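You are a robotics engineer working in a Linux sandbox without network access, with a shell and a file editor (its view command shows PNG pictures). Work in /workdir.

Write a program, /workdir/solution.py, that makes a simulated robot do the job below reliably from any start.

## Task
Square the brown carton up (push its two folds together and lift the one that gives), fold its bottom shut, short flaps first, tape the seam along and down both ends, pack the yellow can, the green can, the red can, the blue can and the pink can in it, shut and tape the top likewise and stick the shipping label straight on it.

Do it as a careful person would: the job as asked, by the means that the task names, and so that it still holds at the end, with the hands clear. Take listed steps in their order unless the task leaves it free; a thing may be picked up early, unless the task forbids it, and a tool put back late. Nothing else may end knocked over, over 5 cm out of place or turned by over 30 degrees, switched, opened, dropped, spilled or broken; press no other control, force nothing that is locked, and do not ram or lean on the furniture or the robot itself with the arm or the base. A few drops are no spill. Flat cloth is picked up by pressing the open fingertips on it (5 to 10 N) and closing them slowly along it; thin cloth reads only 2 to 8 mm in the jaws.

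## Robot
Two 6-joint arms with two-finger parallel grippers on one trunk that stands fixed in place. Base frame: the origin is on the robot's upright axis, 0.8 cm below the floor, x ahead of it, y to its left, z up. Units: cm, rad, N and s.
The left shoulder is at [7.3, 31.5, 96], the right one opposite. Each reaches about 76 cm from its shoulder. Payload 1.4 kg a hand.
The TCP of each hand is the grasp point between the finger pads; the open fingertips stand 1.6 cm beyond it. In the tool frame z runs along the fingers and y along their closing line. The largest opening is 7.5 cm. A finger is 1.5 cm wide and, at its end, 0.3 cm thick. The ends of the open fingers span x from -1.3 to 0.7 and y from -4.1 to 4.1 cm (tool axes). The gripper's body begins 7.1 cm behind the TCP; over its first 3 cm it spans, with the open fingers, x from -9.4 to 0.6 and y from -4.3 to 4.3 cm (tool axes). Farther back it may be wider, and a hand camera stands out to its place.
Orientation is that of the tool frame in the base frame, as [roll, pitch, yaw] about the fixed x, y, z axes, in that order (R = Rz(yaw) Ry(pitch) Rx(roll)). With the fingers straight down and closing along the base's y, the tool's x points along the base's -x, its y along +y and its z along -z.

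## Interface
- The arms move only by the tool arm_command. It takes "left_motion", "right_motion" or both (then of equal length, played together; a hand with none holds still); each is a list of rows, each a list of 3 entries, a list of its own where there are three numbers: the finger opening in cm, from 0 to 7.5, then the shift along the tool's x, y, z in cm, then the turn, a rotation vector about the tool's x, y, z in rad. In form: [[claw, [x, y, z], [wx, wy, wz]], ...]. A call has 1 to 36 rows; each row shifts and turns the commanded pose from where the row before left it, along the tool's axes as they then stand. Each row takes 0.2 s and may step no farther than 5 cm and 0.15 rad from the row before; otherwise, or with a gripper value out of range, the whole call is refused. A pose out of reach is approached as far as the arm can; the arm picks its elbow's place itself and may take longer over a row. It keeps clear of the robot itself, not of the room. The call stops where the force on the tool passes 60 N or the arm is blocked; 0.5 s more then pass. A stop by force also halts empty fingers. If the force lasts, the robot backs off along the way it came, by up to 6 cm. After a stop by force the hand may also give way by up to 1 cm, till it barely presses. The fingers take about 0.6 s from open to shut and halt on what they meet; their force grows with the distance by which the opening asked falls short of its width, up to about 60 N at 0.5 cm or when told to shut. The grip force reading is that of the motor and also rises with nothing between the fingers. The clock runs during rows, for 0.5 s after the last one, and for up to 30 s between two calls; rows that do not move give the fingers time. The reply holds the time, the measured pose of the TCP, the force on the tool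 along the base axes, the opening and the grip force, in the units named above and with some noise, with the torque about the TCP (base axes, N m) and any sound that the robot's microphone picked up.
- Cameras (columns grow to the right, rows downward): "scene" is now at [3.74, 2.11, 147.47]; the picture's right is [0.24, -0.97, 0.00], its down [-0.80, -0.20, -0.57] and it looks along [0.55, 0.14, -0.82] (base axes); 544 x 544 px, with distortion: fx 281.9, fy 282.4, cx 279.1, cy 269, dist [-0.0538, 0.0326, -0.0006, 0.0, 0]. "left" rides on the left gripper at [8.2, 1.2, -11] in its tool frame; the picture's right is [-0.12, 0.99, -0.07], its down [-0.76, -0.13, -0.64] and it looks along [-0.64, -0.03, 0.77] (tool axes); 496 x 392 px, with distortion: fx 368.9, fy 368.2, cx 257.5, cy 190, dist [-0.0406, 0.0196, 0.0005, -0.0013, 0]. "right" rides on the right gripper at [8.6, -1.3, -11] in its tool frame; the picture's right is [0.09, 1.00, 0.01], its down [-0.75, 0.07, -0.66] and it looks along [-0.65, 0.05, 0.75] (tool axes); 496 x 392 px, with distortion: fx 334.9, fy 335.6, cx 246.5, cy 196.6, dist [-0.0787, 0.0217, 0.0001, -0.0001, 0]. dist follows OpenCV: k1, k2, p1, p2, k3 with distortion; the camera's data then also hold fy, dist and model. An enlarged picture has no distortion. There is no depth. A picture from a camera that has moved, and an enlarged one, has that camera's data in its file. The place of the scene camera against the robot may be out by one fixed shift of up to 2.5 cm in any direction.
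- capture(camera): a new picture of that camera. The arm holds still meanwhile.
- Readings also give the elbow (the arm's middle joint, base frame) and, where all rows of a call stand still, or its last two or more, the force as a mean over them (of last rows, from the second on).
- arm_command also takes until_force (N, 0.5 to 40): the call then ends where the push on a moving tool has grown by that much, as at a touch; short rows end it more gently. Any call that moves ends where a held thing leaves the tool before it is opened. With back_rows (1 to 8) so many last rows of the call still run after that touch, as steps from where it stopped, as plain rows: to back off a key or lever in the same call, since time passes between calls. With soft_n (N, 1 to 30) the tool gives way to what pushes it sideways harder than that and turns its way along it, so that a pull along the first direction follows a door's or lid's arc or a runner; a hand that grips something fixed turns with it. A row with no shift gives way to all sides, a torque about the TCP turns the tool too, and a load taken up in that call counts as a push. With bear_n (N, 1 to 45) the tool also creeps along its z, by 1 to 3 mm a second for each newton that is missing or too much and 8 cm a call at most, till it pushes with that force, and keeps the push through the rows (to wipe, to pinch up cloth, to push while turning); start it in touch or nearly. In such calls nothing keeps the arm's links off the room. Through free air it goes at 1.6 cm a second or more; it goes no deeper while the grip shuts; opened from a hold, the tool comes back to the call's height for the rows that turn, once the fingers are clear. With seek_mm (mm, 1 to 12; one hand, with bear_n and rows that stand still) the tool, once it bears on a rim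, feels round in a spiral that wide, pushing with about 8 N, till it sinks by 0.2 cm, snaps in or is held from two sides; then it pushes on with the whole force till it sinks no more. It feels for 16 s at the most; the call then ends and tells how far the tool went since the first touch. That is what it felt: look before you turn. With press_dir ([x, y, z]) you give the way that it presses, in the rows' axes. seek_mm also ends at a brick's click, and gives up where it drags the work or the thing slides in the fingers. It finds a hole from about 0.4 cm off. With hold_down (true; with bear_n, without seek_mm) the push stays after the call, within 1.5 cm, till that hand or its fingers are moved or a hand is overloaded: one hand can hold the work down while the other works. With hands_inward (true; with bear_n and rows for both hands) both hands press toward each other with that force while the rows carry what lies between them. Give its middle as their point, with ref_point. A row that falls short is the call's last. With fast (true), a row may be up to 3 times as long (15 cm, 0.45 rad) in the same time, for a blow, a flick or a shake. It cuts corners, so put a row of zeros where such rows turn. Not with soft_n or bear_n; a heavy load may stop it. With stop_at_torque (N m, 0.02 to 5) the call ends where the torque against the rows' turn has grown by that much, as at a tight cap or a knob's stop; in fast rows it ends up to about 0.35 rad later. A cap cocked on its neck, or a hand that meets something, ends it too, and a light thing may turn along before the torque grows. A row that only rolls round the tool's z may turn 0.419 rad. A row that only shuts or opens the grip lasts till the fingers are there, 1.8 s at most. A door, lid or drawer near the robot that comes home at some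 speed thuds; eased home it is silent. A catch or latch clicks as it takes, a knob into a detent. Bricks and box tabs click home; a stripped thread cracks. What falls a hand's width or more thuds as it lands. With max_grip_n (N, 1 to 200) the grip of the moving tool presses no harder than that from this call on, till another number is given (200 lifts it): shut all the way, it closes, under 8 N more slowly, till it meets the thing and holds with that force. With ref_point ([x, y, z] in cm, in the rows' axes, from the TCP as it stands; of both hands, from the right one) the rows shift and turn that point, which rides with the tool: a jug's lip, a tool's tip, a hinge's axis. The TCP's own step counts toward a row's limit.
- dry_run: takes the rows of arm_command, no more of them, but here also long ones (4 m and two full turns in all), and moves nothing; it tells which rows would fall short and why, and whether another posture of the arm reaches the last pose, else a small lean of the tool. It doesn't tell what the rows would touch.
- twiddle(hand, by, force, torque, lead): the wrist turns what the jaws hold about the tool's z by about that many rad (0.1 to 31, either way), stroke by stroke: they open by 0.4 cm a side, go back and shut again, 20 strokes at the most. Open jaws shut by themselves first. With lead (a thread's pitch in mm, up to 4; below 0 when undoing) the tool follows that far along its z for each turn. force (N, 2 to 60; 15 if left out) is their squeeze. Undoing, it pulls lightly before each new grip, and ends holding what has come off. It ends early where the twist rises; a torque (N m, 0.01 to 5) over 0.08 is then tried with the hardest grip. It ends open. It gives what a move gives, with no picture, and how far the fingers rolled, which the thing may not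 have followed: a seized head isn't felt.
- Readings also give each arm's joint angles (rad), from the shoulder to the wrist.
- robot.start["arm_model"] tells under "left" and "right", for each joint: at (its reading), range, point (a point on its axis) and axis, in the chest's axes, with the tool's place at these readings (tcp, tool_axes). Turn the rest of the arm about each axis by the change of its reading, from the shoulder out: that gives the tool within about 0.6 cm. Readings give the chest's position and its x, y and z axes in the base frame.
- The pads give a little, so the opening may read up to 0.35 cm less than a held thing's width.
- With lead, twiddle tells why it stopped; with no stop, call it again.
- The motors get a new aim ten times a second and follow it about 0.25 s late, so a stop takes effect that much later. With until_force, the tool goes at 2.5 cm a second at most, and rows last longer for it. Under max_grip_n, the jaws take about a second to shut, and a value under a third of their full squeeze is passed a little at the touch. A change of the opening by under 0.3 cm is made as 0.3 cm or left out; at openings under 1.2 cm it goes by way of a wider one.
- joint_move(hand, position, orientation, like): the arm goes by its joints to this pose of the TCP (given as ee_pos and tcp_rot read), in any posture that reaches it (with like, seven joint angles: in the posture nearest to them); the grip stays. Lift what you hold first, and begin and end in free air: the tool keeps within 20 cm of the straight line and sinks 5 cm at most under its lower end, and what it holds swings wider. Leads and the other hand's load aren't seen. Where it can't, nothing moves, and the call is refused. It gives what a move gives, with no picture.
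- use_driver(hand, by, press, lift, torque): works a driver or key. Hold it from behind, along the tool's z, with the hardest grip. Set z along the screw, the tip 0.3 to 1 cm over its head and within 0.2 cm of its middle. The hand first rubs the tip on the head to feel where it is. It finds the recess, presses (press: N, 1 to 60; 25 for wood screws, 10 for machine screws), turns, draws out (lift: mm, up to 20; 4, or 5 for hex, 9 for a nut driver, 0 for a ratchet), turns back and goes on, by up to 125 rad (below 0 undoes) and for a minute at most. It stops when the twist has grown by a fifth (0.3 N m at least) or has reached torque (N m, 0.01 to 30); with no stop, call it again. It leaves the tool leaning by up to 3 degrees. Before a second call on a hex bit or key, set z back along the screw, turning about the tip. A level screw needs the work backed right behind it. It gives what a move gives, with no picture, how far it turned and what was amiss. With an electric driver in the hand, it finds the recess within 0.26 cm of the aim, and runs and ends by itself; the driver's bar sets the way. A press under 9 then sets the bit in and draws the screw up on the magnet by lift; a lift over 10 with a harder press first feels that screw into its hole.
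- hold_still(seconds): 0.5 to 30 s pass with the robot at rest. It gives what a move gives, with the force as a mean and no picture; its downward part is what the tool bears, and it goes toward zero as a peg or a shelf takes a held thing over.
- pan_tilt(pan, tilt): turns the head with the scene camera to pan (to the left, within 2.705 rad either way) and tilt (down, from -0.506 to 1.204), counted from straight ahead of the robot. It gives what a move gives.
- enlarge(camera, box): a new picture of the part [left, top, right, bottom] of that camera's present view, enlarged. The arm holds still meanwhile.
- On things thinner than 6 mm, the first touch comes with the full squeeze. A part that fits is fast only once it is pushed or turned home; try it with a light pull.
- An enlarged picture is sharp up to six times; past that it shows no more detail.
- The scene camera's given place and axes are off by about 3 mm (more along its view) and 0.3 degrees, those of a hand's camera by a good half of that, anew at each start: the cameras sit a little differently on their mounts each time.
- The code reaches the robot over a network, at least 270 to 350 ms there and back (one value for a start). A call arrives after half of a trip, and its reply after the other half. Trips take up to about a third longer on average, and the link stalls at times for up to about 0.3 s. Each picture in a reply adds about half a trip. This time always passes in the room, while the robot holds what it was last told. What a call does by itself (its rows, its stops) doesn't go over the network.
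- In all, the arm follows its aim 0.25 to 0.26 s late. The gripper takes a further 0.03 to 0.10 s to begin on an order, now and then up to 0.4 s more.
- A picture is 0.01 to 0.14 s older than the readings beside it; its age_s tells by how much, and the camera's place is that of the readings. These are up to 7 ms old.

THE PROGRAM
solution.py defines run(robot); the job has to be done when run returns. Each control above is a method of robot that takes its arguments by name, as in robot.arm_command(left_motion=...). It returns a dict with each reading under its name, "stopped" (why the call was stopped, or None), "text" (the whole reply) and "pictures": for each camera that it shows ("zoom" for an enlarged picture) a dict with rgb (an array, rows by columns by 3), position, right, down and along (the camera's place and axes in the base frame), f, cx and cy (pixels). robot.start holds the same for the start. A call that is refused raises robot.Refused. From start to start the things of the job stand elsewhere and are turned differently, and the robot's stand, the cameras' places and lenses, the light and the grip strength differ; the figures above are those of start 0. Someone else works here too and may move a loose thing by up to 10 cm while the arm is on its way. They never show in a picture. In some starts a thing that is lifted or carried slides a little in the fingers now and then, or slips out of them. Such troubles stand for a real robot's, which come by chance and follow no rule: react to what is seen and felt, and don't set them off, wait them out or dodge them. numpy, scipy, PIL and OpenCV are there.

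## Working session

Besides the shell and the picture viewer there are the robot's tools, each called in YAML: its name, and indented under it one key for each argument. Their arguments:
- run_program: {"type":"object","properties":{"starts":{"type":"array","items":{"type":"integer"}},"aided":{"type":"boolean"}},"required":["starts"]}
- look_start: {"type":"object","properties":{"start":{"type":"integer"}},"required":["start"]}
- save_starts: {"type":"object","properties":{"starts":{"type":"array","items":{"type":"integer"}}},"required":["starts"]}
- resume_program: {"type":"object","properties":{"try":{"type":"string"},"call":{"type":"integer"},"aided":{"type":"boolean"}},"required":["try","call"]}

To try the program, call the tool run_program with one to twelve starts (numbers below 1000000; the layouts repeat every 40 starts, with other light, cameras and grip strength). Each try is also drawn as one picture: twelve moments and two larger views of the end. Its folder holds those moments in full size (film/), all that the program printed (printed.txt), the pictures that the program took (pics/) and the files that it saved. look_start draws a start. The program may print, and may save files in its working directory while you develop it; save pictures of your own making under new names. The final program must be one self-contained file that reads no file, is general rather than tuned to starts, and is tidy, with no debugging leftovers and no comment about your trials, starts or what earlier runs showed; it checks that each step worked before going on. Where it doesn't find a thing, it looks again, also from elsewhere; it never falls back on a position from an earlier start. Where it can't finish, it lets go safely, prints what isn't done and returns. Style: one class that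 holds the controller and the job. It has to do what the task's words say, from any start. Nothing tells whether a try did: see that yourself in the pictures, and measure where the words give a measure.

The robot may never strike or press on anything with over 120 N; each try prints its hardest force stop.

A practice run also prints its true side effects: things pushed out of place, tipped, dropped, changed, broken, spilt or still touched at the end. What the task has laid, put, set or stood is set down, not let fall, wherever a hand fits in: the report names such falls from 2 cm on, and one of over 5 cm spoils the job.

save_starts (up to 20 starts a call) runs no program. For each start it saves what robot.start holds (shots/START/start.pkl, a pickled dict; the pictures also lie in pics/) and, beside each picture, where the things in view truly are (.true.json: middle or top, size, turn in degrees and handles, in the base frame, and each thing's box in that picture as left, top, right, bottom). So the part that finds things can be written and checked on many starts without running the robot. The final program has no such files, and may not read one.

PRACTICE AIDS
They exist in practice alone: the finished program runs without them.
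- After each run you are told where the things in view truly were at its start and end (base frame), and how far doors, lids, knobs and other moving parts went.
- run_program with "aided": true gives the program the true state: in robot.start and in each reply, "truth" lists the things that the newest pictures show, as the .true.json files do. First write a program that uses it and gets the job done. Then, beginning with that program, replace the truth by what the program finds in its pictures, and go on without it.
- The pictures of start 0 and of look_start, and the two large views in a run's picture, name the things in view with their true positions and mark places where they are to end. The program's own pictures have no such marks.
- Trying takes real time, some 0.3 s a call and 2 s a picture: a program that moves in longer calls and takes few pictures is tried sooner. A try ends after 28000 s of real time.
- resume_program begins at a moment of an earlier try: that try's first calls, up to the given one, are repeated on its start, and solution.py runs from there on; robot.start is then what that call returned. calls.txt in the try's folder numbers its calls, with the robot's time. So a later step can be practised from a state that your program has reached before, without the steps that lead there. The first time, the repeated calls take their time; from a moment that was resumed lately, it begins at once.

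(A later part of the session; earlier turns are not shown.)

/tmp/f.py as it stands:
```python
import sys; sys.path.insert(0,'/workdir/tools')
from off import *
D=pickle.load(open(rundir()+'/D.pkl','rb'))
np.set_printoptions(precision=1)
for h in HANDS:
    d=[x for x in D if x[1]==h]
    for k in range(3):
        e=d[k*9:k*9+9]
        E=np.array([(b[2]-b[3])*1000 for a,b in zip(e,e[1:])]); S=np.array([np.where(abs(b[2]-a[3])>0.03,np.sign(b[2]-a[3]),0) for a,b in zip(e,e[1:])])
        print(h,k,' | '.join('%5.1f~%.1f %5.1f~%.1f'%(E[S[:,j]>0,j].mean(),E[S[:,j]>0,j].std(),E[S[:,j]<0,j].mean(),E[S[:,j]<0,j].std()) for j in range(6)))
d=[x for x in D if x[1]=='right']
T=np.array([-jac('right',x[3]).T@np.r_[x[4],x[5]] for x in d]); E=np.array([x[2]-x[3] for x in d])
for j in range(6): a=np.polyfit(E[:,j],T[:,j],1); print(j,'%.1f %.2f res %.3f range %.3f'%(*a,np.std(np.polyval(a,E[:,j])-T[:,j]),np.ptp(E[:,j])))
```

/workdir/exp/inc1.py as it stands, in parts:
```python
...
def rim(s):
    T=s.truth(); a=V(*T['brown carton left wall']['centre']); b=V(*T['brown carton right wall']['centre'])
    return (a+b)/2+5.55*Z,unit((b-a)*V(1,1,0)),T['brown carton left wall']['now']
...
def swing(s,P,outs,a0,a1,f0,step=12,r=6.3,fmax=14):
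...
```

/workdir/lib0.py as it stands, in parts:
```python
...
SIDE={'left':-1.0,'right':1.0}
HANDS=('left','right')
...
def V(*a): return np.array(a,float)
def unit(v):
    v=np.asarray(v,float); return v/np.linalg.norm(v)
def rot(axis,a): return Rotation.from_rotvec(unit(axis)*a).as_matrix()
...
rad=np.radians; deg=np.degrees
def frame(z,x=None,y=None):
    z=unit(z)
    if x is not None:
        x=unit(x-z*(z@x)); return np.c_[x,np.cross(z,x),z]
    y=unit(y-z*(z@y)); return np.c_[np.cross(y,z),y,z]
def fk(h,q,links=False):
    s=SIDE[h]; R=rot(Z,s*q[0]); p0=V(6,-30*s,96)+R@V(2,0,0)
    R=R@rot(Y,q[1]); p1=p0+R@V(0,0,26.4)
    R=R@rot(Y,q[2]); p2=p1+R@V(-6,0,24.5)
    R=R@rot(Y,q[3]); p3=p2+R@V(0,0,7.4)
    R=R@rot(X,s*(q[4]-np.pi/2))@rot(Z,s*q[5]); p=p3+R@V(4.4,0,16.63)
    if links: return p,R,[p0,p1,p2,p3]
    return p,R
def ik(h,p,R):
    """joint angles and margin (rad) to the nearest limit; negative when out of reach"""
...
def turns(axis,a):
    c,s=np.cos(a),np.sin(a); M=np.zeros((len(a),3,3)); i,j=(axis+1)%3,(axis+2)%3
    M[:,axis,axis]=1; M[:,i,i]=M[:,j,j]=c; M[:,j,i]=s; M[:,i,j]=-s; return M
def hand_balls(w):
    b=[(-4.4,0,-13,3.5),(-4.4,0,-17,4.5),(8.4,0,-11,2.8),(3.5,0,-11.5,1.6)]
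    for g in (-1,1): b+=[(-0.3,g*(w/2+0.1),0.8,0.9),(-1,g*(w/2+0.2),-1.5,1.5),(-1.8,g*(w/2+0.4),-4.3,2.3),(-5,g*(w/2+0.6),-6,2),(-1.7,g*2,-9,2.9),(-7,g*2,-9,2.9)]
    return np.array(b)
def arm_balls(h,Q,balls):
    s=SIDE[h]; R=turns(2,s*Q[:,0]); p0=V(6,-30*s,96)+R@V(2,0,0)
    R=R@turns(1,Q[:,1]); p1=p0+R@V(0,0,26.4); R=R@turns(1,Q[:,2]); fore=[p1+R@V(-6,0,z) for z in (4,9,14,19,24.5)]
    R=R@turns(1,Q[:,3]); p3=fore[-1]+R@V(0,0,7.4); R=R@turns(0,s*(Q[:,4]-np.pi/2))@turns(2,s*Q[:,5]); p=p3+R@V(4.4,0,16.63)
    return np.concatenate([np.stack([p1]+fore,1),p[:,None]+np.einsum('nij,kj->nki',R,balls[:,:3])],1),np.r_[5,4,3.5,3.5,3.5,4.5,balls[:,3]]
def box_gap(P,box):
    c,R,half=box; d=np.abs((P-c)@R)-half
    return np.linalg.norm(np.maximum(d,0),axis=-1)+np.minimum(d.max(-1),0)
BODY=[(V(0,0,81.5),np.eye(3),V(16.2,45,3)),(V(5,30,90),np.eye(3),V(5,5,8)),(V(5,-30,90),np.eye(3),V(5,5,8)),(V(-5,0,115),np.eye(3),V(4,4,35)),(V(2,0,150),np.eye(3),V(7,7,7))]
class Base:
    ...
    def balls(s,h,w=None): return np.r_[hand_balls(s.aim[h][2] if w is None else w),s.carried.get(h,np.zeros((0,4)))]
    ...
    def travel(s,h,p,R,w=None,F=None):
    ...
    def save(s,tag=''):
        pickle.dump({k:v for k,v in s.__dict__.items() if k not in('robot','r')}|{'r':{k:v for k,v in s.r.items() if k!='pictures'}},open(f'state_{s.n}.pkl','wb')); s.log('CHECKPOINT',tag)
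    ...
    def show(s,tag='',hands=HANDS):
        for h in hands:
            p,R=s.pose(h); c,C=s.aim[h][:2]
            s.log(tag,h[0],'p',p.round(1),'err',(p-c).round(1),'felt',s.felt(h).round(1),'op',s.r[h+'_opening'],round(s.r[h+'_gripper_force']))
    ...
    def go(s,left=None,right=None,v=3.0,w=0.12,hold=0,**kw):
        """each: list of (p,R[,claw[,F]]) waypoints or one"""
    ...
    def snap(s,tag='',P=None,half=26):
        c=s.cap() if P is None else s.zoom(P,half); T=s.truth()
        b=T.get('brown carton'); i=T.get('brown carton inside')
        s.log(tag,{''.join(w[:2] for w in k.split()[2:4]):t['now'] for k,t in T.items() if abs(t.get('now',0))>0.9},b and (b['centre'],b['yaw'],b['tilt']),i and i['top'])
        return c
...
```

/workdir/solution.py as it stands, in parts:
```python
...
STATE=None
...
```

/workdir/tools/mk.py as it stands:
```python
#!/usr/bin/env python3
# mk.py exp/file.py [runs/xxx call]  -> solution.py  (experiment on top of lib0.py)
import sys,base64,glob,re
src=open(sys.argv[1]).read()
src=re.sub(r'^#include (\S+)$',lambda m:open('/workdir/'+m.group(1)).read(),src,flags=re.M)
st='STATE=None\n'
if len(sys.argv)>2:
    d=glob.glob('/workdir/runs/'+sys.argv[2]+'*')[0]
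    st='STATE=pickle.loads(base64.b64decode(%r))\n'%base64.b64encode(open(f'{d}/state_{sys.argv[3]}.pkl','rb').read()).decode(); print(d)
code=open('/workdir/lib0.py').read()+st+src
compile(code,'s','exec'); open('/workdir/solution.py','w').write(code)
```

View /workdir/start0/pics/000_scene.png

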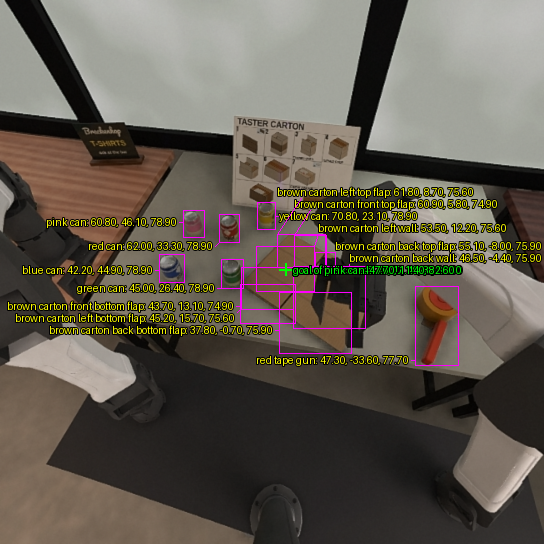

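```bash
cd /workdir && cat > tools/fitballs.py <<'E'
import pickle,re,sys
sys.path.insert(0,'/workdir')
from lib0 import *
D=pickle.load(open('runs/047_start18/dry.pkl','rb'))
from collections import Counter
C=Counter(); data=[]
for P,w,t in D:
    if 'every row is in reach' in t: data.append((P,w,None)); C['free']+=1; continue
    m=re.findall(r'\(row (\d+): ([^;)]*)',t)
    r=min(int(a) for a,b in m); why=[b for a,b in m if int(a)==r][0]
    C[(r>6,why)]+=1
    if r>6 and 'other arm' in why: data.append((P,w,r-6))
print(C)
def gap(P,w):
    Q=[arm_balls(h,ik(h,*P[h])[0][None],hand_balls(w[h])) for h in HANDS]
    G=(np.linalg.norm(Q[0][0][0][:,None]-Q[1][0][0],axis=-1)-Q[0][1][:,None]-Q[1][1]); return G.min(),np.unravel_index(G.argmin(),G.shape)
g=[gap(P[i],w) for P,w,i in data if i is not None]
print(np.percentile([a for a,b in g],[0,5,25,50,75,95,100]))
print(np.percentile([gap(P[-1],w)[0] for P,w,i in data if i is None],[0,5,25,50,75,95,100]))
for a,b in sorted(g,key=lambda t:-t[0])[:30]: print(round(a,1),[int(x) for x in b],end='; ')
print(D[1][2][:600])
pickle.dump(data,open('/tmp/dry.pkl','wb'))
E
python3 tools/fitballs.py; for f in e04 e10 e13 e15 e18 e24 e09; do echo "== $f"; cat exp/$f.py; done
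```

```text
Counter({'free': 670, (False, "the arm would meet the robot's body"): 23, (True, 'the arm would meet the other arm'): 4, (True, "the arm would meet the robot's body"): 3})
[-0.09  0.15  1.09  2.07  3.13  4.27  4.55]
[-4.74 -2.9  -1.95 -1.01  0.09  1.92  4.68]
4.6 [10, 7]; 2.7 [8, 20]; 1.5 [15, 15]; -0.1 [19, 16]; every row is in reach
== e04
def run(robot):
    s=Base(robot,STATE); T=s.truth()
    b=T['brown carton']; ex=rot(Z,rad(b['yaw']))@X; ey=np.cross(Z,ex); C=V(*b['centre'][:2],b['foot_top_z'][0]); s.C,s.ex,s.ey=C,ex,ey
    a=rad(45); zr=-ex*np.cos(a)-Z*np.sin(a); zl=ex*np.cos(a)-Z*np.sin(a)
    Rr=frame(zr,x=-ey); Rl=frame(zl,x=-ey)
    dl=dr=0
    r=lambda x,z,f=0:(C+x*ex+(z+dr)*Z-1.6*zr,Rr,0,-f*ex); l=lambda x,z,f=0,d=0:(C+x*ex+(z+dl)*Z-1.6*zl,Rl,0,f*ex-d*Z)
    s.goj(left=l(-13,12),right=r(28,12)); s.show('free'); s.go(left=l(-12.5,-0.3),right=r(27.5,-0.3),v=1.5); s.show('down'); M=C+6*ex+6*Z
    dl=s.pose('left')[0][2]-l(0,0)[0][2]; dr=s.pose('right')[0][2]-r(0,0)[0][2]; s.dl,s.dr=dl,dr
    s.go(left=[l(-12.5,0.1),l(-10.6,0.1)],right=[r(27.5,0.5),r(25.7,0.5)],v=0.5); s.show('push'); s.save()
    s.snap('l',C-10.5*ex,4); s.snap('r',C+25.5*ex,4)
    for f in (4,8,12,16,20,25):
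        s.go(left=l(-10.6,0,f,3),right=r(25.7,0.5,f),v=0.5); s.show('push%d'%f); s.snap('push',M)
        if s.truth()['brown carton left wall']['now']>5: break
    s.snap('l',C-10.5*ex,4); s.snap('r',C+25.5*ex,4)
    s.save()
== e10
def run(robot):
    s=Base(robot,STATE); C,ex,ey,dl,dr=s.C,s.ex,s.ey,s.dl,s.dr; M=C+2*ex+6*Z
    a=rad(45); zr=-ex*np.cos(a)-Z*np.sin(a); zl=ex*np.cos(a)-Z*np.sin(a)
    Rr=frame(zr,x=-ey); Rl=frame(zl,x=-ey)
    r=lambda x,z,f=0:(C+x*ex+(z+dr)*Z-1.6*zr,Rr,0,-f*ex); l=lambda x,z,f=0,d=0:(C+x*ex+(z+dl)*Z-1.6*zl,Rl,0,f*ex-d*Z)
    arc=lambda R,t,f=0:r(10.2+R*np.cos(rad(t)),R*np.sin(rad(t)),f)
    for t,f in ((4,22),(7,14),(12,8),(20,6)):
        s.go(left=l(-10.6,0,f,3),right=arc(15,t,f),v=0.5)
    s.snap('lift',M)
    s.go(right=[arc(15 if t<50 else 13,t,4) for t in range(30,71,10)],v=1.2); s.snap('70',M); s.save()
    def strad(t,w=4,f=0,out=0):
        a=rad(max(45,t/2)); z=-ex*np.cos(a)-Z*np.sin(a)
        c=C+(10.5+15.3*np.cos(rad(t)))*ex+(15.3*np.sin(rad(t))+dr)*Z
        return c+z*(w/2/np.tan(rad(t)/2)-1.6-out),frame(z,x=-ey),w,-f*Z
    s.go(right=strad(80,4,3),v=0.6); s.show('str',['right']); s.snap('straddle',M)
    s.go(right=strad(90,4,5),v=0.6); s.go(left=[l(-12,2),l(-16,20),l(-26,25)]); s.snap('left away',M); s.save()
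    now=90
    for top in (125,135,145):
        s.go(right=[strad(t,4,5) for t in np.linspace(now,top,6)],v=1); s.show('a%d'%top,['right']); s.snap('held',M)
        s.go(right=[strad(t,4,2) for t in np.linspace(top,90,6)]+[strad(90,4,0,1.0)],v=1); s.snap('free',M); now=90; s.save()
== e13
#include exp/inc1.py
def run(robot):
    s=Base(robot,STATE); z0=s.z0; T=s.truth(); h='right'
    b=T['brown carton']; ex=rot(Z,rad(b['yaw']))@X; ey=np.cross(Z,ex); a=T['brown carton right wall']['now']; c0=V(*b['centre'][:2],z0+7.9)+15*np.cos(rad(a))*ex
    c1=V(40,0,z0+13.3); e1=-Y; M=(c0+c1)/2
    p,R,_=lpinch(h,c0,ex,0,110); p=p-1.6*Z
    s.world={'table':(V(60,0,z0-5),np.eye(3),V(40,70,5)),'leaflet':(V(70,0,z0+15),np.eye(3),V(5,22,15)),'cans':(V(45,30,z0+4),np.eye(3),V(18,10,5)),'gun':(V(42,-42,z0+4),np.eye(3),V(17,16,4)),'carton':(c0-1.2*ex,np.c_[ex,ey,Z],V(12,13.2,8))}
    s.travel(h,p-5.5*ey+3*Z,R,4); s.go(right=[(p-5.5*ey+0.5*Z,R),(p,R)],v=2); s.show('in',[h]); s.snap('in',M); s.cap(h)
    s.go(right=(p+1.6*Z,R,0),v=0.5); s.snap('shut',M)
    def at(t,th,k,lift=1.5):
        e=unit(ex+(e1-ex)*k); f=np.cross(Z,e); E0=c0+13.05*ey; E1=c1-7.6*f; E=E0+(E1-E0)*k; E[2]=z0+lift
        Q=rot(e,-rad(t)); return lpinch(h,E-13.1*(Q@f)+7.6*(Q@Z),e,t,th)
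    s.go(right=[at(20,115,0.2),at(38,135,0.6)],v=2,w=0.1); s.snap('38',M)
    s.go(right=[at(60,160,1)],v=2,w=0.1); s.snap('60',M)
    s.go(right=[at(60,160,1,0),at(75,160,1,0)],v=1,w=0.1); s.snap('75',M)
    s.go(right=[at(90,158,1,0)],v=1,w=0.1); s.snap('90',M); s.show('',[h]); s.save()
    p,R,_=at(90,158,1,0)
    s.go(right=[(p,R,5),(p,R,5),(p-6*R[:,2],R,5)],v=1); s.snap('free',M); s.save()
    s.log([(k,t.get('centre'),t.get('now')) for k,t in s.truth().items() if 'carton' in k])
== e15
#include exp/inc1.py
def run(robot):
    s=Base(robot,STATE); z0=s.z0; c,ex,a=rim(s); M=c
    s.world['carton']=(c-5.55*Z,np.c_[ex,np.cross(Z,ex),Z],V(12.5,8,13.2))
    for h in ('right','left'): s.travel(h,*spinch(h,c,ex,a,4.5,5))
    both(s,spinch,[(c,ex,a,0,5),(c,ex,a,0,0),(c,ex,a,0,0),(c,ex,a,0,0)],v=1.5); s.snap('pinch',M)
    c=V(39,0,c[2]); ex=-Y
    for a in (90,140,90):
        both(s,spinch,[(c,ex,a,1)],v=1.5,w=0.08); s.snap('shear%d'%a,M)
    both(s,spinch,[(c,ex,90,0),(c,ex,90,0,4),(c,ex,90,0,4),(c,ex,90,0,4),(c,ex,90,4.5,4)],v=1); s.snap('free',M); s.save()
    s.world['carton']=(c-5.55*Z,np.c_[ex,np.cross(Z,ex),Z],V(11,8,13.2))
    for h in ('right','left'): s.travel(h,*poke(h,c,ex,-25))
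    for top in (60,90,115,140):
        both(s,poke,[(c,ex,a) for a in np.linspace(-10,top,10)],v=1.5); s.show(); s.snap('held%d'%top,M)
        both(s,poke,[(c,ex,a) for a in np.linspace(top,-10,6)],v=3); s.snap('free',M); s.save()
== e18
#include exp/inc1.py
def run(robot):
    s=Base(robot,STATE); z0=s.z0; c,ex,a=rim(s); M=c; s.c,s.ex=c,ex
    both(s,fork,[(c,ex,-12,9),(c,ex,-12)]); now=-5
    for top in (10,20,40,60,75):
        both(s,fork,[(c,ex,a,6.3,np.clip(a/5,0,3)) for a in np.linspace(now,top,4)],v=1); s.show(); s.snap('held%d'%top,M); now=top
    for top in (90,110):
        both(s,fork,[(c,ex,a,6.3,3,max(0,4-(a-75)/3)) for a in np.linspace(now,top,5)],v=1); s.show(); s.snap('held%d'%top,M); now=top; s.save()
    both(s,fork,[(c,ex,a,6.3,0,0) for a in np.linspace(top,0,6)]+[(c,ex,0,10,0,0)],v=3); s.snap('free',M); s.save()
    s.call('hold_still',seconds=10); s.snap('10s',M)
== e24
#include exp/inc1.py
def run(robot):
    s=Base(robot,STATE); z0=s.z0; c,ex,a=rim(s); M=c; s.c,s.ex=c,ex
    D=lambda a,r=3.6,f=0:(c,ex,a,r,f,0,np.interp(a,[90,140],[8,2]))
    both(s,fork,[D(30,10),D(55,4.5)])
    for top in (150,160):
        both(s,fork,[D(a,3.6,np.interp(a,[60,120],[0,4])) for a in np.linspace(55,top,10)],v=1); s.show(); s.snap('held%d'%top,M)
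        both(s,fork,[D(a) for a in np.linspace(top,55,6)],v=1.5); s.snap('free',M)
    both(s,fork,[D(30,10),(c,ex,0,10,0,0)]); s.snap('',M); s.save(); c,ex,a=rim(s); s.c,s.ex=c,ex
    s.world['carton']=(c-5.55*Z,np.c_[ex,np.cross(Z,ex),Z],V(11,8,13.2))
    s.travel('right',*lfork('right',c,ex,-20)[:3]); s.travel('left',*lfork('left',c,ex,-8,10.5)[:3])
    both(s,lfork,[(c,ex,-12)]); now=-5
    for top in (20,40,60,75,90):
        both(s,lfork,[(c,ex,a,6.3,np.interp(a,[0,10,30,60],[0,6,6,4])) for a in np.linspace(now,top,5)],v=1); s.show(); s.snap('held%d'%top,M); now=top
        if top==40 and s.truth()['brown carton back bottom flap']['now']<15: return
    s.save()
    both(s,lfork,[(c,ex,a) for a in np.linspace(top,25,6)]+[(c,ex,25,10)],v=2); s.snap('free',M); s.save()
== e09
ROLLER=V(14.15,-5.05,0)
def gunpose(roller,psi,phi,grip,Rg):
    """tool pose for roller place, azimuth of -gun z, angle of up in gun frame"""
    gz=-V(np.cos(psi),np.sin(psi),0); G=frame(gz,x=Z)@rot(Z,-phi)
    return roller+G@(grip-ROLLER),G@Rg
def run(robot):
    s=Base(robot,STATE); R=('right',); z0=73.4
    grip=V(-6.5,-1.6,-0.7); Rg=frame(V(0.5,0,-0.87),x=X); s.point['right']=Rg.T@(ROLLER-grip)
    C=V(45.1,-0.7,z0); ex=rot(Z,rad(-97))@X; ey=np.cross(Z,ex)
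    s.go(left=(s.aim['left'][0]+5*Z,None),right=(s.aim['right'][0]+6*Z,None))
    Rl=frame(ex-Z,x=-ey); s.goj(left=(C-9.5*ex+5*Z-1.6*Rl[:,2],Rl)); s.go(left=[(C-9.5*ex+1.3*Z-1.6*Rl[:,2],Rl),(None,None,0,-10*Z)],v=1)
    psi=rad(83); d=V(-np.sin(psi),np.cos(psi),0); A=C-3*ex+2.2*Z
    def P(x,z,phi,F=0*Z,t=0):
        c=A+x*d+z*Z; p,R=gunpose(c,psi,rad(phi),grip,Rg); Q=rot(d,rad(t)); return c+Q@(p-c),Q@R,0,F
    s.goj(right=P(0,5,150),v=2.5)
    phi,f=150,8
    s.go(right=P(0,0.3,phi,-f*Z),v=1,hold=3); s.show('press',R); s.save()
    for x in (1.5,3,4.5,9): s.go(right=P(x,0.3,phi,-f*Z),v=0.5); s.show('pull',R)
    s.go(right=[P(10,3,phi),P(11,3,190)],v=1); s.show('air',R); s.snap('',A+5*d+2*Z,11); s.cap('left')
    s.go(right=[P(11,3,220)],v=1); s.show('air',R); s.snap('',A+5*d+2*Z,11); s.cap('left')
```

```bash
cd /workdir && cat > /tmp/f2.py <<'E'
import pickle,re,sys
sys.path.insert(0,'/workdir')
from lib0 import *
exec(open('exp/inc1.py').read())
data=pickle.load(open('/tmp/dry.pkl','rb'))
def parts(h,P,w):
    q=ik(h,*P)[0]; B,r=arm_balls(h,q[None],hand_balls(w)); p,R,L=fk(h,q,True); R4=rot(Z,SIDE[h]*q[0])@rot(Y,q[1]+q[2]+q[3])
    return B[0],r,L[2],R4
def gap(pp,ex):
    Q=[(np.r_[B,[p+R@e[:3] for e in ex]],np.r_[r,[e[3] for e in ex]]) for B,r,p,R in pp]
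    return (np.linalg.norm(Q[0][0][:,None]-Q[1][0],axis=-1)-Q[0][1][:,None]-Q[1][1]).min()
hit=[[parts(h,P[i][h],w[h]) for h in HANDS] for P,w,i in data if i is not None]
free=[[parts(h,P[-1][h],w[h]) for h in HANDS] for P,w,i in data if i is None]
for ex in ([[0,0,0,1]],[[-4,0,7.4,3.3]],[[4,0,7.4,3.3]],[[-7,0,7.4,3.3]],[[7,0,7.4,3.3]],[[0,5,7.4,3.3]],[[0,-5,7.4,3.3]],[[0,5,0,3.3]],[[0,-5,0,3.3]]):
    ex=np.array(ex,float); print(ex,np.round([gap(p,ex) for p in hit],1),np.percentile([gap(p,ex) for p in free],[0,1,5,50]))
E
python3 /tmp/f2.py; tail -8 runs/046*/log.txt
```

```text
[[0. 0. 0. 1.]] [ 1.5  2.7  4.6 -0.1] [-4.74 -3.4  -2.9  -1.01]
[[-4.   0.   7.4  3.3]] [ 1.5  2.7  2.3 -0.1] [-5.   -4.11 -3.19 -1.15]
[[4.  0.  7.4 3.3]] [ 1.5  2.7  4.6 -0.1] [-4.74 -3.4  -2.9  -1.02]
[[-7.   0.   7.4  3.3]] [ 0.3  0.4  0.3 -0.1] [-6.47 -4.7  -3.7  -1.3 ]
[[7.  0.  7.4 3.3]] [ 1.5  2.7  4.6 -0.1] [-4.74 -3.5  -2.92 -1.05]
[[0.  5.  7.4 3.3]] [ 1.5  2.7  4.6 -0.1] [-4.82 -4.26 -3.25 -1.16]
[[ 0.  -5.   7.4  3.3]] [ 1.5  2.7  4.6 -0.1] [-5.25 -4.22 -3.09 -1.18]
[[0.  5.  0.  3.3]] [ 1.5  2.7  4.6 -0.1] [-4.74 -3.68 -3.04 -1.07]
[[ 0.  -5.   0.   3.3]] [ 1.5  2.7  4.6 -0.1] [-4.74 -3.63 -2.94 -1.04]
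[98] TEXT left hand out of reach, approached as far as the arm can: row 12 (row 12: the arm would meet the other arm; short by 0.5 cm and 0.052 rad)
```

```bash
cd /workdir && python3 - <<'E'
s=open('lib0.py').read()
s=s.replace("p3=fore[-1]+R@V(0,0,7.4); R=R@turns(0","p3=fore[-1]+R@V(0,0,7.4); motor=p3+R@V(-6.7,0,0); R=R@turns(0")
s=s.replace("np.stack([p1]+fore,1)","np.stack([p1]+fore+[motor],1)").replace("np.r_[5,4,3.5,3.5,3.5,4.5,balls[:,3]]","np.r_[5,4,3.5,3.5,3.5,4.5,3.9,balls[:,3]]")
open('lib0.py','w').write(s)
E
cat >> exp/inc1.py <<'E'
def flap(hinge,out,cam,ang,r=6.3,f=0,w=4,tilt=20,fwd=0.3):
    """outer finger's tip on the outer face of a flap; cam: way along the hinge that the camera points"""
    a=rad(ang); t=rad(tilt); yo=out*np.cos(t)-Z*np.sin(t); z=unit(-out*np.sin(t)-Z*np.cos(t)+fwd*cam); n=out*np.cos(a)+Z*np.sin(a)
    tip=hinge+r*(Z*np.cos(a)-out*np.sin(a))+0.2*n
    return tip-1.6*z-w/2*yo,frame(z,x=cam),w,-f*n
ROLLER=V(14.15,-5.05,0)
def gunpose(roller,ex,lean,grip=V(-6.5,-1.6,-0.7),Rg=frame(V(0.5,0,-0.87),x=X)):
    """travel is along -ex; lean: how far the handle leans from upright toward the travel"""
    ey=np.cross(Z,ex); G=rot(ey,-rad(lean))@np.c_[-Z,ex,-ey]
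    return roller+G@(grip-ROLLER),G@Rg
def gun_balls(grip=V(-6.5,-1.6,-0.7),Rg=frame(V(0.5,0,-0.87),x=X)):
    b=np.array([(-14,-1.6,0,1.6),(-11,-1.6,0,1.6),(13,-4,0,3),(9.5,-3,0,3)]+[(2.9+3*np.cos(a),0.95+3*np.sin(a),0,3) for a in np.arange(6)*1.047])
    return np.c_[(b[:,:3]-grip)@Rg,b[:,3]]
E
cat > /tmp/c1.py <<'E'
import sys
sys.path.insert(0,'/workdir')
from lib0 import *
exec(open('exp/inc1.py').read())
def clear(L,R,gun=False):
    Q=[arm_balls(h,ik(h,t[0],t[1])[0][None],np.r_[hand_balls(t[2]),gun_balls()] if gun and h=='right' else hand_balls(t[2])) for h,t in zip(HANDS,(L,R))]
    body=min((box_gap(P,b)-r).min() for P,r in Q for b in BODY)
    return '%5.1f b%4.1f m %5.2f %5.2f'%((np.linalg.norm(Q[0][0][0][:,None]-Q[1][0][0],axis=-1)-Q[0][1][:,None]-Q[1][1]).min(),body,*[ik(h,t[0],t[1])[1] for h,t in zip(HANDS,(L,R))])
for cx,cy in ((39,-2),(43,-2)):
  for yaw in (-60,-45,-30,-10):
    c=V(cx,cy,92.6); ex=rot(Z,rad(yaw))@X; ey=np.cross(Z,ex); print('---',cx,yaw)
    for cl in (1,-1):
        S=lambda *a:(flap(c-10.6*ex,-ex,cl*ey,*a,fwd=0.3 if cl>0 else 0),flap(c+10.6*ex,ex,ey,*a))
        print('short',cl,clear(*S(-12,9)),'|',clear(*S(75,6.3)),'|',clear(*S(90,3.6,0,0,8)),'|',clear(*S(150,3.6,0,0,2)))
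    Lg=lambda a,r,w,t:(flap(c+7.6*ey,ey,ex,a,r,0,w,t),flap(c-7.6*ey,-ey,ex,a,r,0,0,48,0.1))
    print('long',clear(*Lg(-12,9,4,10)),'|',clear(*Lg(0,6.3,4,15)),'|',clear(*Lg(60,6.3,4,20)),'|',clear(*Lg(90,6.3,1,20)))
    t=c-7.3*Z; H=flap(t-9*ex+2.7*ey,ey,ex,90,0,0,5.4,0,0.3); G=lambda x,z,l:gunpose(t+x*ex+z*Z,ex,l)+(2.2,)
    H2=flap(t+6.5*ey,ey,ex,90,0,0,0,30,0.3)
    t=c; Hb=flap(t-9*ex+2.7*ey,ey,ex,90,0,0,5.4,0,0.3); H2b=flap(t+6.5*ey,ey,ex,90,0,0,0,30,0.3)
    print('tape',clear(Hb,G(12,-6,-10),1),'|',clear(Hb,G(2,1.4,0),1),'|',clear(H2b,G(2,1.4,0),1),'|',clear(H2b,G(-8,1.4,20),1),'|',clear(H2b,G(-12,-6,60),1))
E
python3 /tmp/c1.py
```

```text
--- 39 -60
short 1  16.0 b17.6 m  0.38 -0.92 |  -0.2 b16.8 m  0.40 -0.99 |   3.6 b15.7 m  0.40 -1.08 |   3.4 b13.0 m  0.40 -1.05
short -1  16.4 b19.0 m  0.34 -0.92 |   0.3 b18.3 m  0.57 -0.99 |   7.0 b18.2 m  0.41 -1.08 |   6.6 b18.0 m  0.41 -1.05
long  14.1 b12.8 m -0.55  0.86 |  10.6 b13.6 m -0.57  0.81 |   0.2 b16.1 m -0.67  0.83 |   0.5 b13.9 m -0.66  0.82
tape  17.9 b16.5 m -0.65  1.10 |   4.2 b16.5 m -0.65  0.93 |   3.9 b17.8 m -0.47  0.93 |   3.4 b11.3 m -0.47  0.50 |   4.0 b 3.1 m -0.47 -0.16
--- 39 -45
short 1  15.3 b15.1 m  0.38 -0.62 |  -0.2 b15.7 m  0.60 -0.84 |   3.7 b15.4 m  0.43 -0.77 |   3.6 b12.6 m  0.43 -0.74
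short -1  16.4 b18.6 m  0.40 -0.62 |   0.3 b18.6 m  0.62 -0.84 |   6.2 b18.4 m  0.45 -0.77 |   5.7 b16.9 m  0.45 -0.74
long  14.1 b16.2 m -0.84  0.58 |  10.6 b15.9 m -0.87  0.57 |   0.2 b16.1 m -1.00  0.55 |   0.5 b13.9 m -0.99  0.55
tape  17.9 b14.9 m -1.06  0.89 |   4.2 b14.9 m -1.06  0.91 |   3.9 b18.3 m -0.79  0.91 |   3.4 b10.9 m -0.79  0.91 |   5.2 b 1.8 m -0.79  0.33
--- 39 -30
short 1   8.2 b13.5 m  0.18 -0.35 |  -0.2 b14.5 m  0.41 -0.51 |   4.8 b14.2 m  0.26 -0.47 |   4.7 b12.7 m  0.27 -0.46
short -1  15.3 b18.0 m  0.26 -0.35 |   0.3 b18.3 m  0.31 -0.51 |   6.3 b18.1 m  0.30 -0.47 |   5.8 b15.6 m  0.30 -0.46
long  14.1 b16.0 m -1.01  0.19 |  10.6 b15.4 m -0.97  0.22 |   0.2 b16.5 m -0.83  0.27 |   0.5 b14.4 m -0.84  0.28
tape  17.9 b13.9 m -0.69  0.40 |   4.2 b13.9 m -0.69  0.72 |   3.9 b18.8 m -1.02  0.72 |   3.4 b11.2 m -1.02  0.98 |   5.2 b-2.7 m -1.02  0.45
--- 39 -10
short 1   2.5 b11.5 m -0.18 -0.53 |  -0.2 b14.3 m  0.05 -0.12 |   1.9 b13.9 m -0.03 -0.11 |   2.4 b13.8 m  0.01 -0.11
short -1   8.9 b15.7 m -0.27 -0.53 |   0.3 b17.8 m -0.12 -0.12 |   7.8 b17.3 m -0.15 -0.11 |   7.5 b14.5 m -0.15 -0.11
long  14.1 b17.9 m -0.56 -0.39 |  10.6 b18.0 m -0.53 -0.31 |   0.2 b18.1 m -0.40 -0.15 |   0.5 b15.9 m -0.41 -0.13
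tape  11.4 b13.6 m -0.18 -0.41 |   4.2 b13.6 m -0.18  0.31 |   3.9 b18.1 m -0.54  0.31 |   3.4 b13.5 m -0.54  0.94 |   5.2 b-3.8 m -0.54  0.48
--- 43 -60
short 1  16.0 b18.2 m  0.28 -0.89 |  -0.2 b17.5 m  0.32 -1.05 |   3.8 b17.5 m  0.31 -1.03 |   3.5 b15.5 m  0.30 -1.00
short -1  16.4 b18.7 m  0.31 -0.89 |   0.3 b17.9 m  0.50 -1.05 |   7.2 b17.8 m  0.34 -1.03 |   6.8 b17.7 m  0.34 -1.00
long  14.1 b15.7 m -0.50  0.83 |  10.6 b16.7 m -0.52  0.81 |   0.2 b17.7 m -0.62  0.75 |   0.5 b16.6 m -0.61  0.74
tape  17.9 b19.2 m -0.58  1.09 |   4.2 b19.2 m -0.58  0.84 |   3.9 b17.7 m -0.44  0.84 |   3.4 b13.1 m -0.44  0.42 |   1.3 b 4.0 m -0.44 -0.06
--- 43 -45
short 1  14.8 b16.6 m  0.41 -0.60 |  -0.2 b16.4 m  0.60 -0.79 |   3.6 b16.2 m  0.43 -0.73 |   3.4 b15.0 m  0.42 -0.70
short -1  16.4 b18.3 m  0.39 -0.60 |   0.3 b18.1 m  0.58 -0.79 |   6.3 b18.0 m  0.40 -0.73 |   5.8 b17.9 m  0.39 -0.70
long  14.1 b17.6 m -0.79  0.48 |  10.6 b17.6 m -0.82  0.48 |   0.2 b18.1 m -0.94  0.48 |   0.5 b16.5 m -0.93  0.48
tape  17.9 b17.3 m -0.97  0.65 |   4.2 b17.3 m -0.97  0.71 |   3.9 b18.0 m -0.75  0.71 |   3.4 b12.8 m -0.75  0.82 |   5.2 b 4.0 m -0.75  0.40
--- 43 -30
short 1   8.5 b15.3 m  0.21 -0.39 |  -0.2 b15.6 m  0.39 -0.47 |   4.4 b15.4 m  0.23 -0.44 |   4.3 b15.2 m  0.24 -0.42
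short -1  14.9 b18.0 m  0.34 -0.39 |   0.3 b18.0 m  0.37 -0.47 |   6.2 b18.1 m  0.37 -0.44 |   5.7 b17.9 m  0.36 -0.42
long  14.1 b17.7 m -1.06  0.12 |  10.6 b18.0 m -1.03  0.15 |   0.2 b18.4 m -0.89  0.21 |   0.5 b17.1 m -0.90  0.22
tape  17.9 b16.1 m -0.79  0.06 |   4.2 b16.1 m -0.79  0.48 |   3.9 b18.5 m -1.07  0.48 |   3.4 b13.0 m -1.07  1.00 |   5.2 b 0.7 m -1.07  0.54
--- 43 -10
short 1   0.7 b12.9 m -0.21 -0.87 |  -0.2 b16.4 m -0.05 -0.18 |   0.8 b16.1 m -0.13 -0.08 |   1.1 b16.1 m -0.08 -0.08
short -1   8.4 b16.8 m -0.17 -0.87 |   0.3 b17.6 m -0.04 -0.18 |   7.5 b17.6 m -0.07 -0.08 |   7.1 b17.7 m -0.08 -0.08
long  14.1 b18.8 m -0.63 -0.43 |  10.6 b18.9 m -0.59 -0.36 |   0.2 b18.5 m -0.47 -0.21 |   0.5 b18.5 m -0.48 -0.18
tape  11.3 b15.4 m -0.29 -0.76 |   4.2 b15.4 m -0.29  0.03 |   3.9 b17.9 m -0.60  0.03 |   3.4 b15.1 m -0.60  0.94 |   5.2 b-0.2 m -0.60  0.43
```

```bash
cd /workdir && sed -i 's/-Z\*np.cos(t)+fwd\*cam)/-Z*np.cos(t)-fwd*cam)/' exp/inc1.py && python3 - <<'E'
s=open('/tmp/c1.py').read()
s=s.replace("for cl in (1,-1):","for cl in (1,):").replace("flap(c-10.6*ex,-ex,cl*ey,*a,fwd=0.3 if cl>0 else 0),flap(c+10.6*ex,ex,ey,*a)","flap(c-10.6*ex,-ex,-ey,*a,fwd=0.1),flap(c+10.6*ex,ex,-ey,*a)").replace("ey,ex,","ey,-ex,")
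open('/tmp/c1.py','w').write(s)
E
python3 /tmp/c1.py
```

```text
--- 39 -60
short 1  16.4 b18.2 m  0.40  0.04 |   0.2 b18.1 m  0.62  0.49 |   5.7 b18.1 m  0.46  0.53 |   5.0 b16.7 m  0.46  0.65
long  12.7 b16.3 m -0.40  0.30 |   9.7 b15.7 m -0.27  0.32 |   0.4 b17.0 m -0.03  0.36 |   0.7 b15.8 m  0.17  0.36
tape  16.6 b17.4 m  0.59  1.10 |   3.5 b17.4 m  0.59  0.93 |   3.8 b17.3 m -0.23  0.93 |   1.1 b11.3 m -0.23  0.50 |   0.1 b 3.1 m -0.23 -0.16
--- 39 -45
short 1  15.7 b17.7 m  0.40 -0.28 |   0.2 b17.7 m  0.57  0.30 |   5.0 b17.8 m  0.45  0.41 |   4.3 b16.5 m  0.45  0.57
long  13.9 b16.7 m -0.18  0.69 |  10.7 b16.8 m -0.07  0.67 |   0.4 b17.3 m  0.25  0.64 |   0.7 b15.6 m  0.40  0.63
tape  15.8 b16.2 m  0.61  0.89 |   2.9 b16.2 m  0.61  0.91 |   3.7 b17.5 m  0.21  0.91 |   4.8 b10.9 m  0.21  0.91 |   6.6 b 1.8 m  0.21  0.33
--- 39 -30
short 1  12.0 b17.3 m  0.20 -0.61 |   0.2 b17.3 m  0.26  0.06 |   4.6 b17.4 m  0.25  0.25 |   3.8 b15.5 m  0.25  0.45
long  14.2 b17.2 m  0.07  0.87 |  10.7 b17.5 m  0.23  0.81 |   0.4 b17.7 m  0.43  0.86 |   0.7 b15.9 m  0.57  0.80
tape  15.6 b15.5 m  0.59  0.40 |   3.1 b15.5 m  0.59  0.72 |   3.7 b18.0 m  0.55  0.72 |   4.8 b11.2 m  0.55  0.98 |   6.6 b-2.7 m  0.55  0.45
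--- 39 -10
short 1   4.6 b14.9 m -0.34 -1.07 |  -0.5 b17.0 m -0.17 -0.33 |  -0.2 b17.0 m -0.20 -0.16 |   4.8 b14.5 m -0.19  0.18
long  14.2 b18.1 m  0.25  0.73 |  10.7 b17.8 m  0.41  0.82 |   0.4 b18.0 m  0.58  0.90 |   0.7 b17.1 m  0.73  0.91
tape  10.2 b15.3 m  0.50 -0.41 |   4.7 b15.3 m  0.50  0.31 |   3.7 b18.5 m  0.87  0.31 |   4.8 b13.5 m  0.87  0.94 |   6.6 b-3.8 m  0.87  0.48
--- 43 -60
short 1  16.2 b17.9 m  0.37 -0.20 |   0.2 b17.8 m  0.57  0.38 |   6.0 b17.8 m  0.40  0.43 |   5.4 b17.8 m  0.40  0.56
long  11.6 b17.1 m -0.69  0.39 |   8.9 b17.1 m -0.57  0.40 |   0.4 b16.9 m -0.25  0.42 |   0.4 b17.0 m -0.11  0.42
tape  16.8 b18.2 m  0.54  1.09 |   3.7 b18.2 m  0.54  0.84 |   3.9 b17.4 m -0.58  0.84 |   1.1 b13.1 m -0.58  0.42 |  -1.0 b 4.0 m -0.58 -0.06
--- 43 -45
short 1  14.9 b17.8 m  0.40 -0.54 |   0.2 b17.4 m  0.60  0.12 |   5.2 b17.5 m  0.41  0.22 |   4.5 b17.5 m  0.40  0.39
long  13.3 b17.2 m -0.42  0.74 |  10.2 b17.2 m -0.28  0.72 |   0.3 b17.0 m -0.08  0.68 |   0.7 b17.1 m  0.14  0.68
tape  16.0 b18.2 m  0.57  0.65 |   2.9 b18.2 m  0.57  0.71 |   4.0 b17.5 m -0.13  0.71 |   4.2 b12.8 m -0.13  0.82 |   1.9 b 4.0 m -0.13  0.40
--- 43 -30
short 1  11.6 b17.7 m  0.29 -0.94 |   0.1 b17.2 m  0.33 -0.20 |   4.4 b17.3 m  0.32 -0.07 |   3.8 b17.3 m  0.32  0.15
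long  14.1 b17.2 m -0.15  0.99 |  10.7 b17.2 m -0.04  0.95 |   0.4 b17.3 m  0.20  0.94 |   0.7 b17.4 m  0.38  0.93
tape  15.5 b17.2 m  0.56  0.06 |   3.0 b17.2 m  0.56  0.48 |   3.7 b17.7 m  0.36  0.48 |   4.8 b13.0 m  0.36  1.00 |   6.6 b 0.7 m  0.36  0.54
--- 43 -10
short 1   4.1 b16.2 m -0.24 -1.39 |  -1.5 b17.1 m -0.10 -0.47 |   1.1 b17.2 m -0.12 -0.35 |   1.3 b17.2 m -0.12 -0.15
long  14.2 b17.7 m  0.13  0.70 |  10.7 b17.8 m  0.32  0.81 |   0.4 b17.6 m  0.46  0.88 |   0.7 b17.7 m  0.65  0.89
tape  10.5 b16.3 m  0.47 -0.76 |   4.3 b16.3 m  0.47  0.03 |   3.7 b17.9 m  0.79  0.03 |   4.8 b15.1 m  0.79  0.94 |   6.6 b-0.2 m  0.79  0.43
```

```bash
cd /workdir && cat exp/e08.py | head -20; cat > exp/e27.py <<'E'
#include exp/inc1.py
def run(robot):
    s=Base(robot,STATE); z0=s.z0; c,ex,a=rim(s); M=c; ey=np.cross(Z,ex)
    s.world['carton']=(c-5.55*Z,np.c_[ex,ey,Z],V(11,8,13.2))
    s.travel('right',V(28,-28,103),frame(V(0.5,0,-0.87),x=-X),0)
    def P(c,ex,z,w):
        ey=np.cross(Z,ex); return c-7.6*ey+(6+z)*Z-2*ex,frame(-Z+0.4*ex,x=-ex),w
    s.travel('left',*P(c,ex,4.5,5)); s.go(left=[P(c,ex,0,5)]+[P(c,ex,0,0)]*4,v=1.5)
    c1=V(39,-2,c[2]); e1=rot(Z,rad(-22))@X
    s.go(left=[P(c+(c1-c)*t,unit(ex+(e1-ex)*t),0,0) for t in np.linspace(0,1,6)]+[P(c1,e1,0,5)]*4+[P(c1,e1,4.5,5)],v=1.5,w=0.1)
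    s.snap('turned',M); c,ex,a=rim(s); ey=np.cross(Z,ex); s.world['carton']=(c-5.55*Z,np.c_[ex,ey,Z],V(11,8,13.2)); s.save()
    N=lambda a,f=0,r=6.3:flap(c-7.6*ey,-ey,-ex,a,r,f,0,46,0.15)
    Fa=lambda a,f=0,r=6.3:flap(c+7.6*ey,ey,-ex,a,r,f,np.interp(a,[50,85],[4,0]),np.interp(a,[0,70],[15,28]),0.3)
    s.travel('right',*N(-20)[:3]); s.travel('left',*Fa(-12,0,9)[:3]); s.go(left=[Fa(-12),Fa(0)],right=N(0),v=1.5)
    swing(s,{'left':Fa,'right':N},{'left':ey,'right':-ey},0,40,4); s.show(); s.snap('40',M)
    swing(s,{'left':Fa,'right':N},{'left':ey,'right':-ey},40,92,5); s.show(); s.snap('90',M); s.save()
    s.go(left=[Fa(a) for a in (75,60,45,30)]+[Fa(25,0,10)],right=[N(a) for a in (75,60,45,30)]+[N(0,0,10)],v=1.5); s.snap('free',M); s.save()
E
tools/mk.py exp/e27.py 043 96
```

```text
ROLLER=V(14.15,-5.05,0)
def gunpose(roller,psi,phi,grip,Rg):
    """tool pose for roller place, azimuth of -gun z, angle of up in gun frame"""
    gz=-V(np.cos(psi),np.sin(psi),0); G=frame(gz,x=Z)@rot(Z,-phi)
    return roller+G@(grip-ROLLER),G@Rg
def run(robot):
    s=Base(robot,STATE); R=('right',); T=s.truth()
    g=T['red tape gun']; G=rot(Z,rad(g['yaw'])); c=V(*g['centre']); z0=g['foot_top_z'][0]
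    grip=V(-6.5,-1.6,-0.7); Rg=frame(V(0.5,0,-0.87),x=X)
    s.goj(left=(V(48,6,z0+12),frame(V(0.5,-0.5,-1),x=Y-X),0),right=(c+G@grip+12*Z,G@Rg,5))
    s.go(left=(V(48,6,z0+2.3),None,0,-12*Z),right=(c+G@grip,G@Rg),v=2); s.go(right=(None,None,0)); s.show('grip'); s.save()
    s.load['right']=(5,Rg.T@(V(2,-0.5,0)-grip))
    s.go(right=(c+G@grip+15*Z,None),v=1.5); s.show('lift',R)
    psi=rad(50); d=V(-np.sin(psi),np.cos(psi),0); A=V(48,-20,z0+2.3)
    P=lambda x,z,phi,F=0*Z:gunpose(A+x*d+z*Z,psi,rad(phi),grip,Rg)+(0,F)
    s.goj(right=P(0,6,150),v=2.5,w=0.1); s.show('above',R); s.cap(); s.log(s.truth().get('red tape gun'))
    s.go(right=P(0,0,150,-6*Z),v=1); s.show('press',R); s.zoom(A+5*d+4*Z,15); s.save()
    for x in (4,8,12):
        s.go(right=P(x,0,150,-6*Z),v=0.7); s.show('pull',R)
    s.snap('',A+5*d+4*Z,15)
/workdir/runs/043_start18
```

resume_program:
  try: "043_start18"
  call: 96
  aided: true

```text
start 18: the program ran to its end; ended at 188 s after 21 calls; force stops 0; side effects: none; picture: runs/048_start18/film.png
truly, at the start (base frame, cm): brown carton middle [42.5, 0.7, 73.6], turned -96.0 degrees; yellow can middle [58.5, 15.8, 77.7], turned 12.0 degrees; brown carton inside top [37.6, 1.2, 81.3], turned -96.0 degrees; green can middle [29.7, 30.5, 77.7], turned 168.0 degrees; red can middle [50.8, 28.5, 77.7], turned -164.0 degrees; blue can middle [43.2, 36.8, 77.7], turned 90.0 degrees; pink can middle [58.2, 24.2, 77.7], turned -165.0 degrees; shipping label middle [49.8, -45.8, 80.9], turned -96.0 degrees; red tape gun middle [33.6, -42.0, 76.3], turned -100.0 degrees; label feeder middle [52.3, -46.0, 77.2], turned -96.0 degrees; brown carton right bottom flap middle [31.7, -16.3, 73.9], turned to -0.0 degrees (shut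 90.0, open 0.0); brown carton right wall middle [40.7, -17.2, 73.9], turned to 2.0 degrees (shut 90.0, open 0.0); brown carton back bottom flap middle [31.6, -13.2, 74.5], turned to 0.0 degrees (shut 90.0, open 0.0); brown carton back wall middle [41.0, -14.2, 74.5], turned to 178.0 degrees (shut 90.0, open 0.0); brown carton right top flap middle [49.6, -18.1, 73.9], turned to -0.0 degrees (shut 90.0, open 0.0); brown carton back top flap middle [50.3, -15.2, 74.5], turned to 0.0 degrees (shut 90.0, open 0.0)
truly, at the end (base frame, cm): brown carton middle [39.7, -2.6, 86.6], turned -21.0 degrees; yellow can middle [60.0, 16.8, 77.7], turned 11.0 degrees; brown carton inside top [42.5, 4.6, 91.5], turned -21.0 degrees; green can middle [29.7, 30.5, 77.7], turned 168.0 degrees; red can middle [50.8, 28.5, 77.7], turned -164.0 degrees; pink can middle [58.2, 24.2, 77.7], turned -165.0 degrees; shipping label middle [49.8, -45.8, 80.9], turned -96.0 degrees; brown carton front bottom flap middle [39.8, -2.3, 96.0], turned to 3.6 degrees (shut 90.0, open 0.0); brown carton back bottom flap middle [45.0, 9.3, 95.1], turned to 39.4 degrees (shut 90.0, open 0.0); brown carton left bottom flap middle [36.3, 6.8, 91.5], turned to 93.6 degrees (shut 90.0, open 0.0); brown carton right bottom flap middle [49.3, 2.1, 91.5], turned to 93.7 degrees (shut 90.0, open 0.0); brown carton left wall middle [32.8, 8.4, 86.6], turned to 87.4 degrees (shut 90.0, open 0.0); brown carton back wall middle [45.9, 11.5, 86.6], turned to 92.6 degrees (shut 90.0, open 0.0); brown carton right wall middle [52.7, 0.6, 86.6], turned to 87.4 degrees (shut 90.0, open 0.0); brown carton front top flap middle [39.7, -2.6, 77.2], turned to -1.1 degrees (shut 90.0, open 0.0); brown carton left top flap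 middle [32.8, 8.4, 77.6], turned to 0.1 degrees (shut 90.0, open 0.0)
truly, parts that move: brown carton right bottom flap turns from 90 (shut) to 0 (open) degrees: -0 at the start, -0 to 98.7 on the way, 93.7 at the end; brown carton right wall turns from 90 (shut) to 0 (open) degrees: 2 at the start, 2 to 87.4 on the way, 87.4 at the end; brown carton back bottom flap turns from 90 (shut) to 0 (open) degrees: 0 at the start, 0 to 80.2 on the way, 39.4 at the end; brown carton back wall turns from 90 (shut) to 0 (open) degrees: 178 at the start, 92.6 to 178 on the way, 92.6 at the end; brown carton right top flap turns from 90 (shut) to 0 (open) degrees: -0 at the start, -0 to -0 on the way, -0 at the end; brown carton back top flap turns from 90 (shut) to 0 (open) degrees: 0 at the start, 0 to 0 on the way, 0 at the end; brown carton left bottom flap turns from 90 (shut) to 0 (open) degrees: 98.1 at the start, 93.6 to 98.1 on the way, 93.6 at the end; brown carton front bottom flap turns from 90 (shut) to 0 (open) degrees: 0.2 at the start, -1.5 to 15.5 on the way, 3.6 at the end
```

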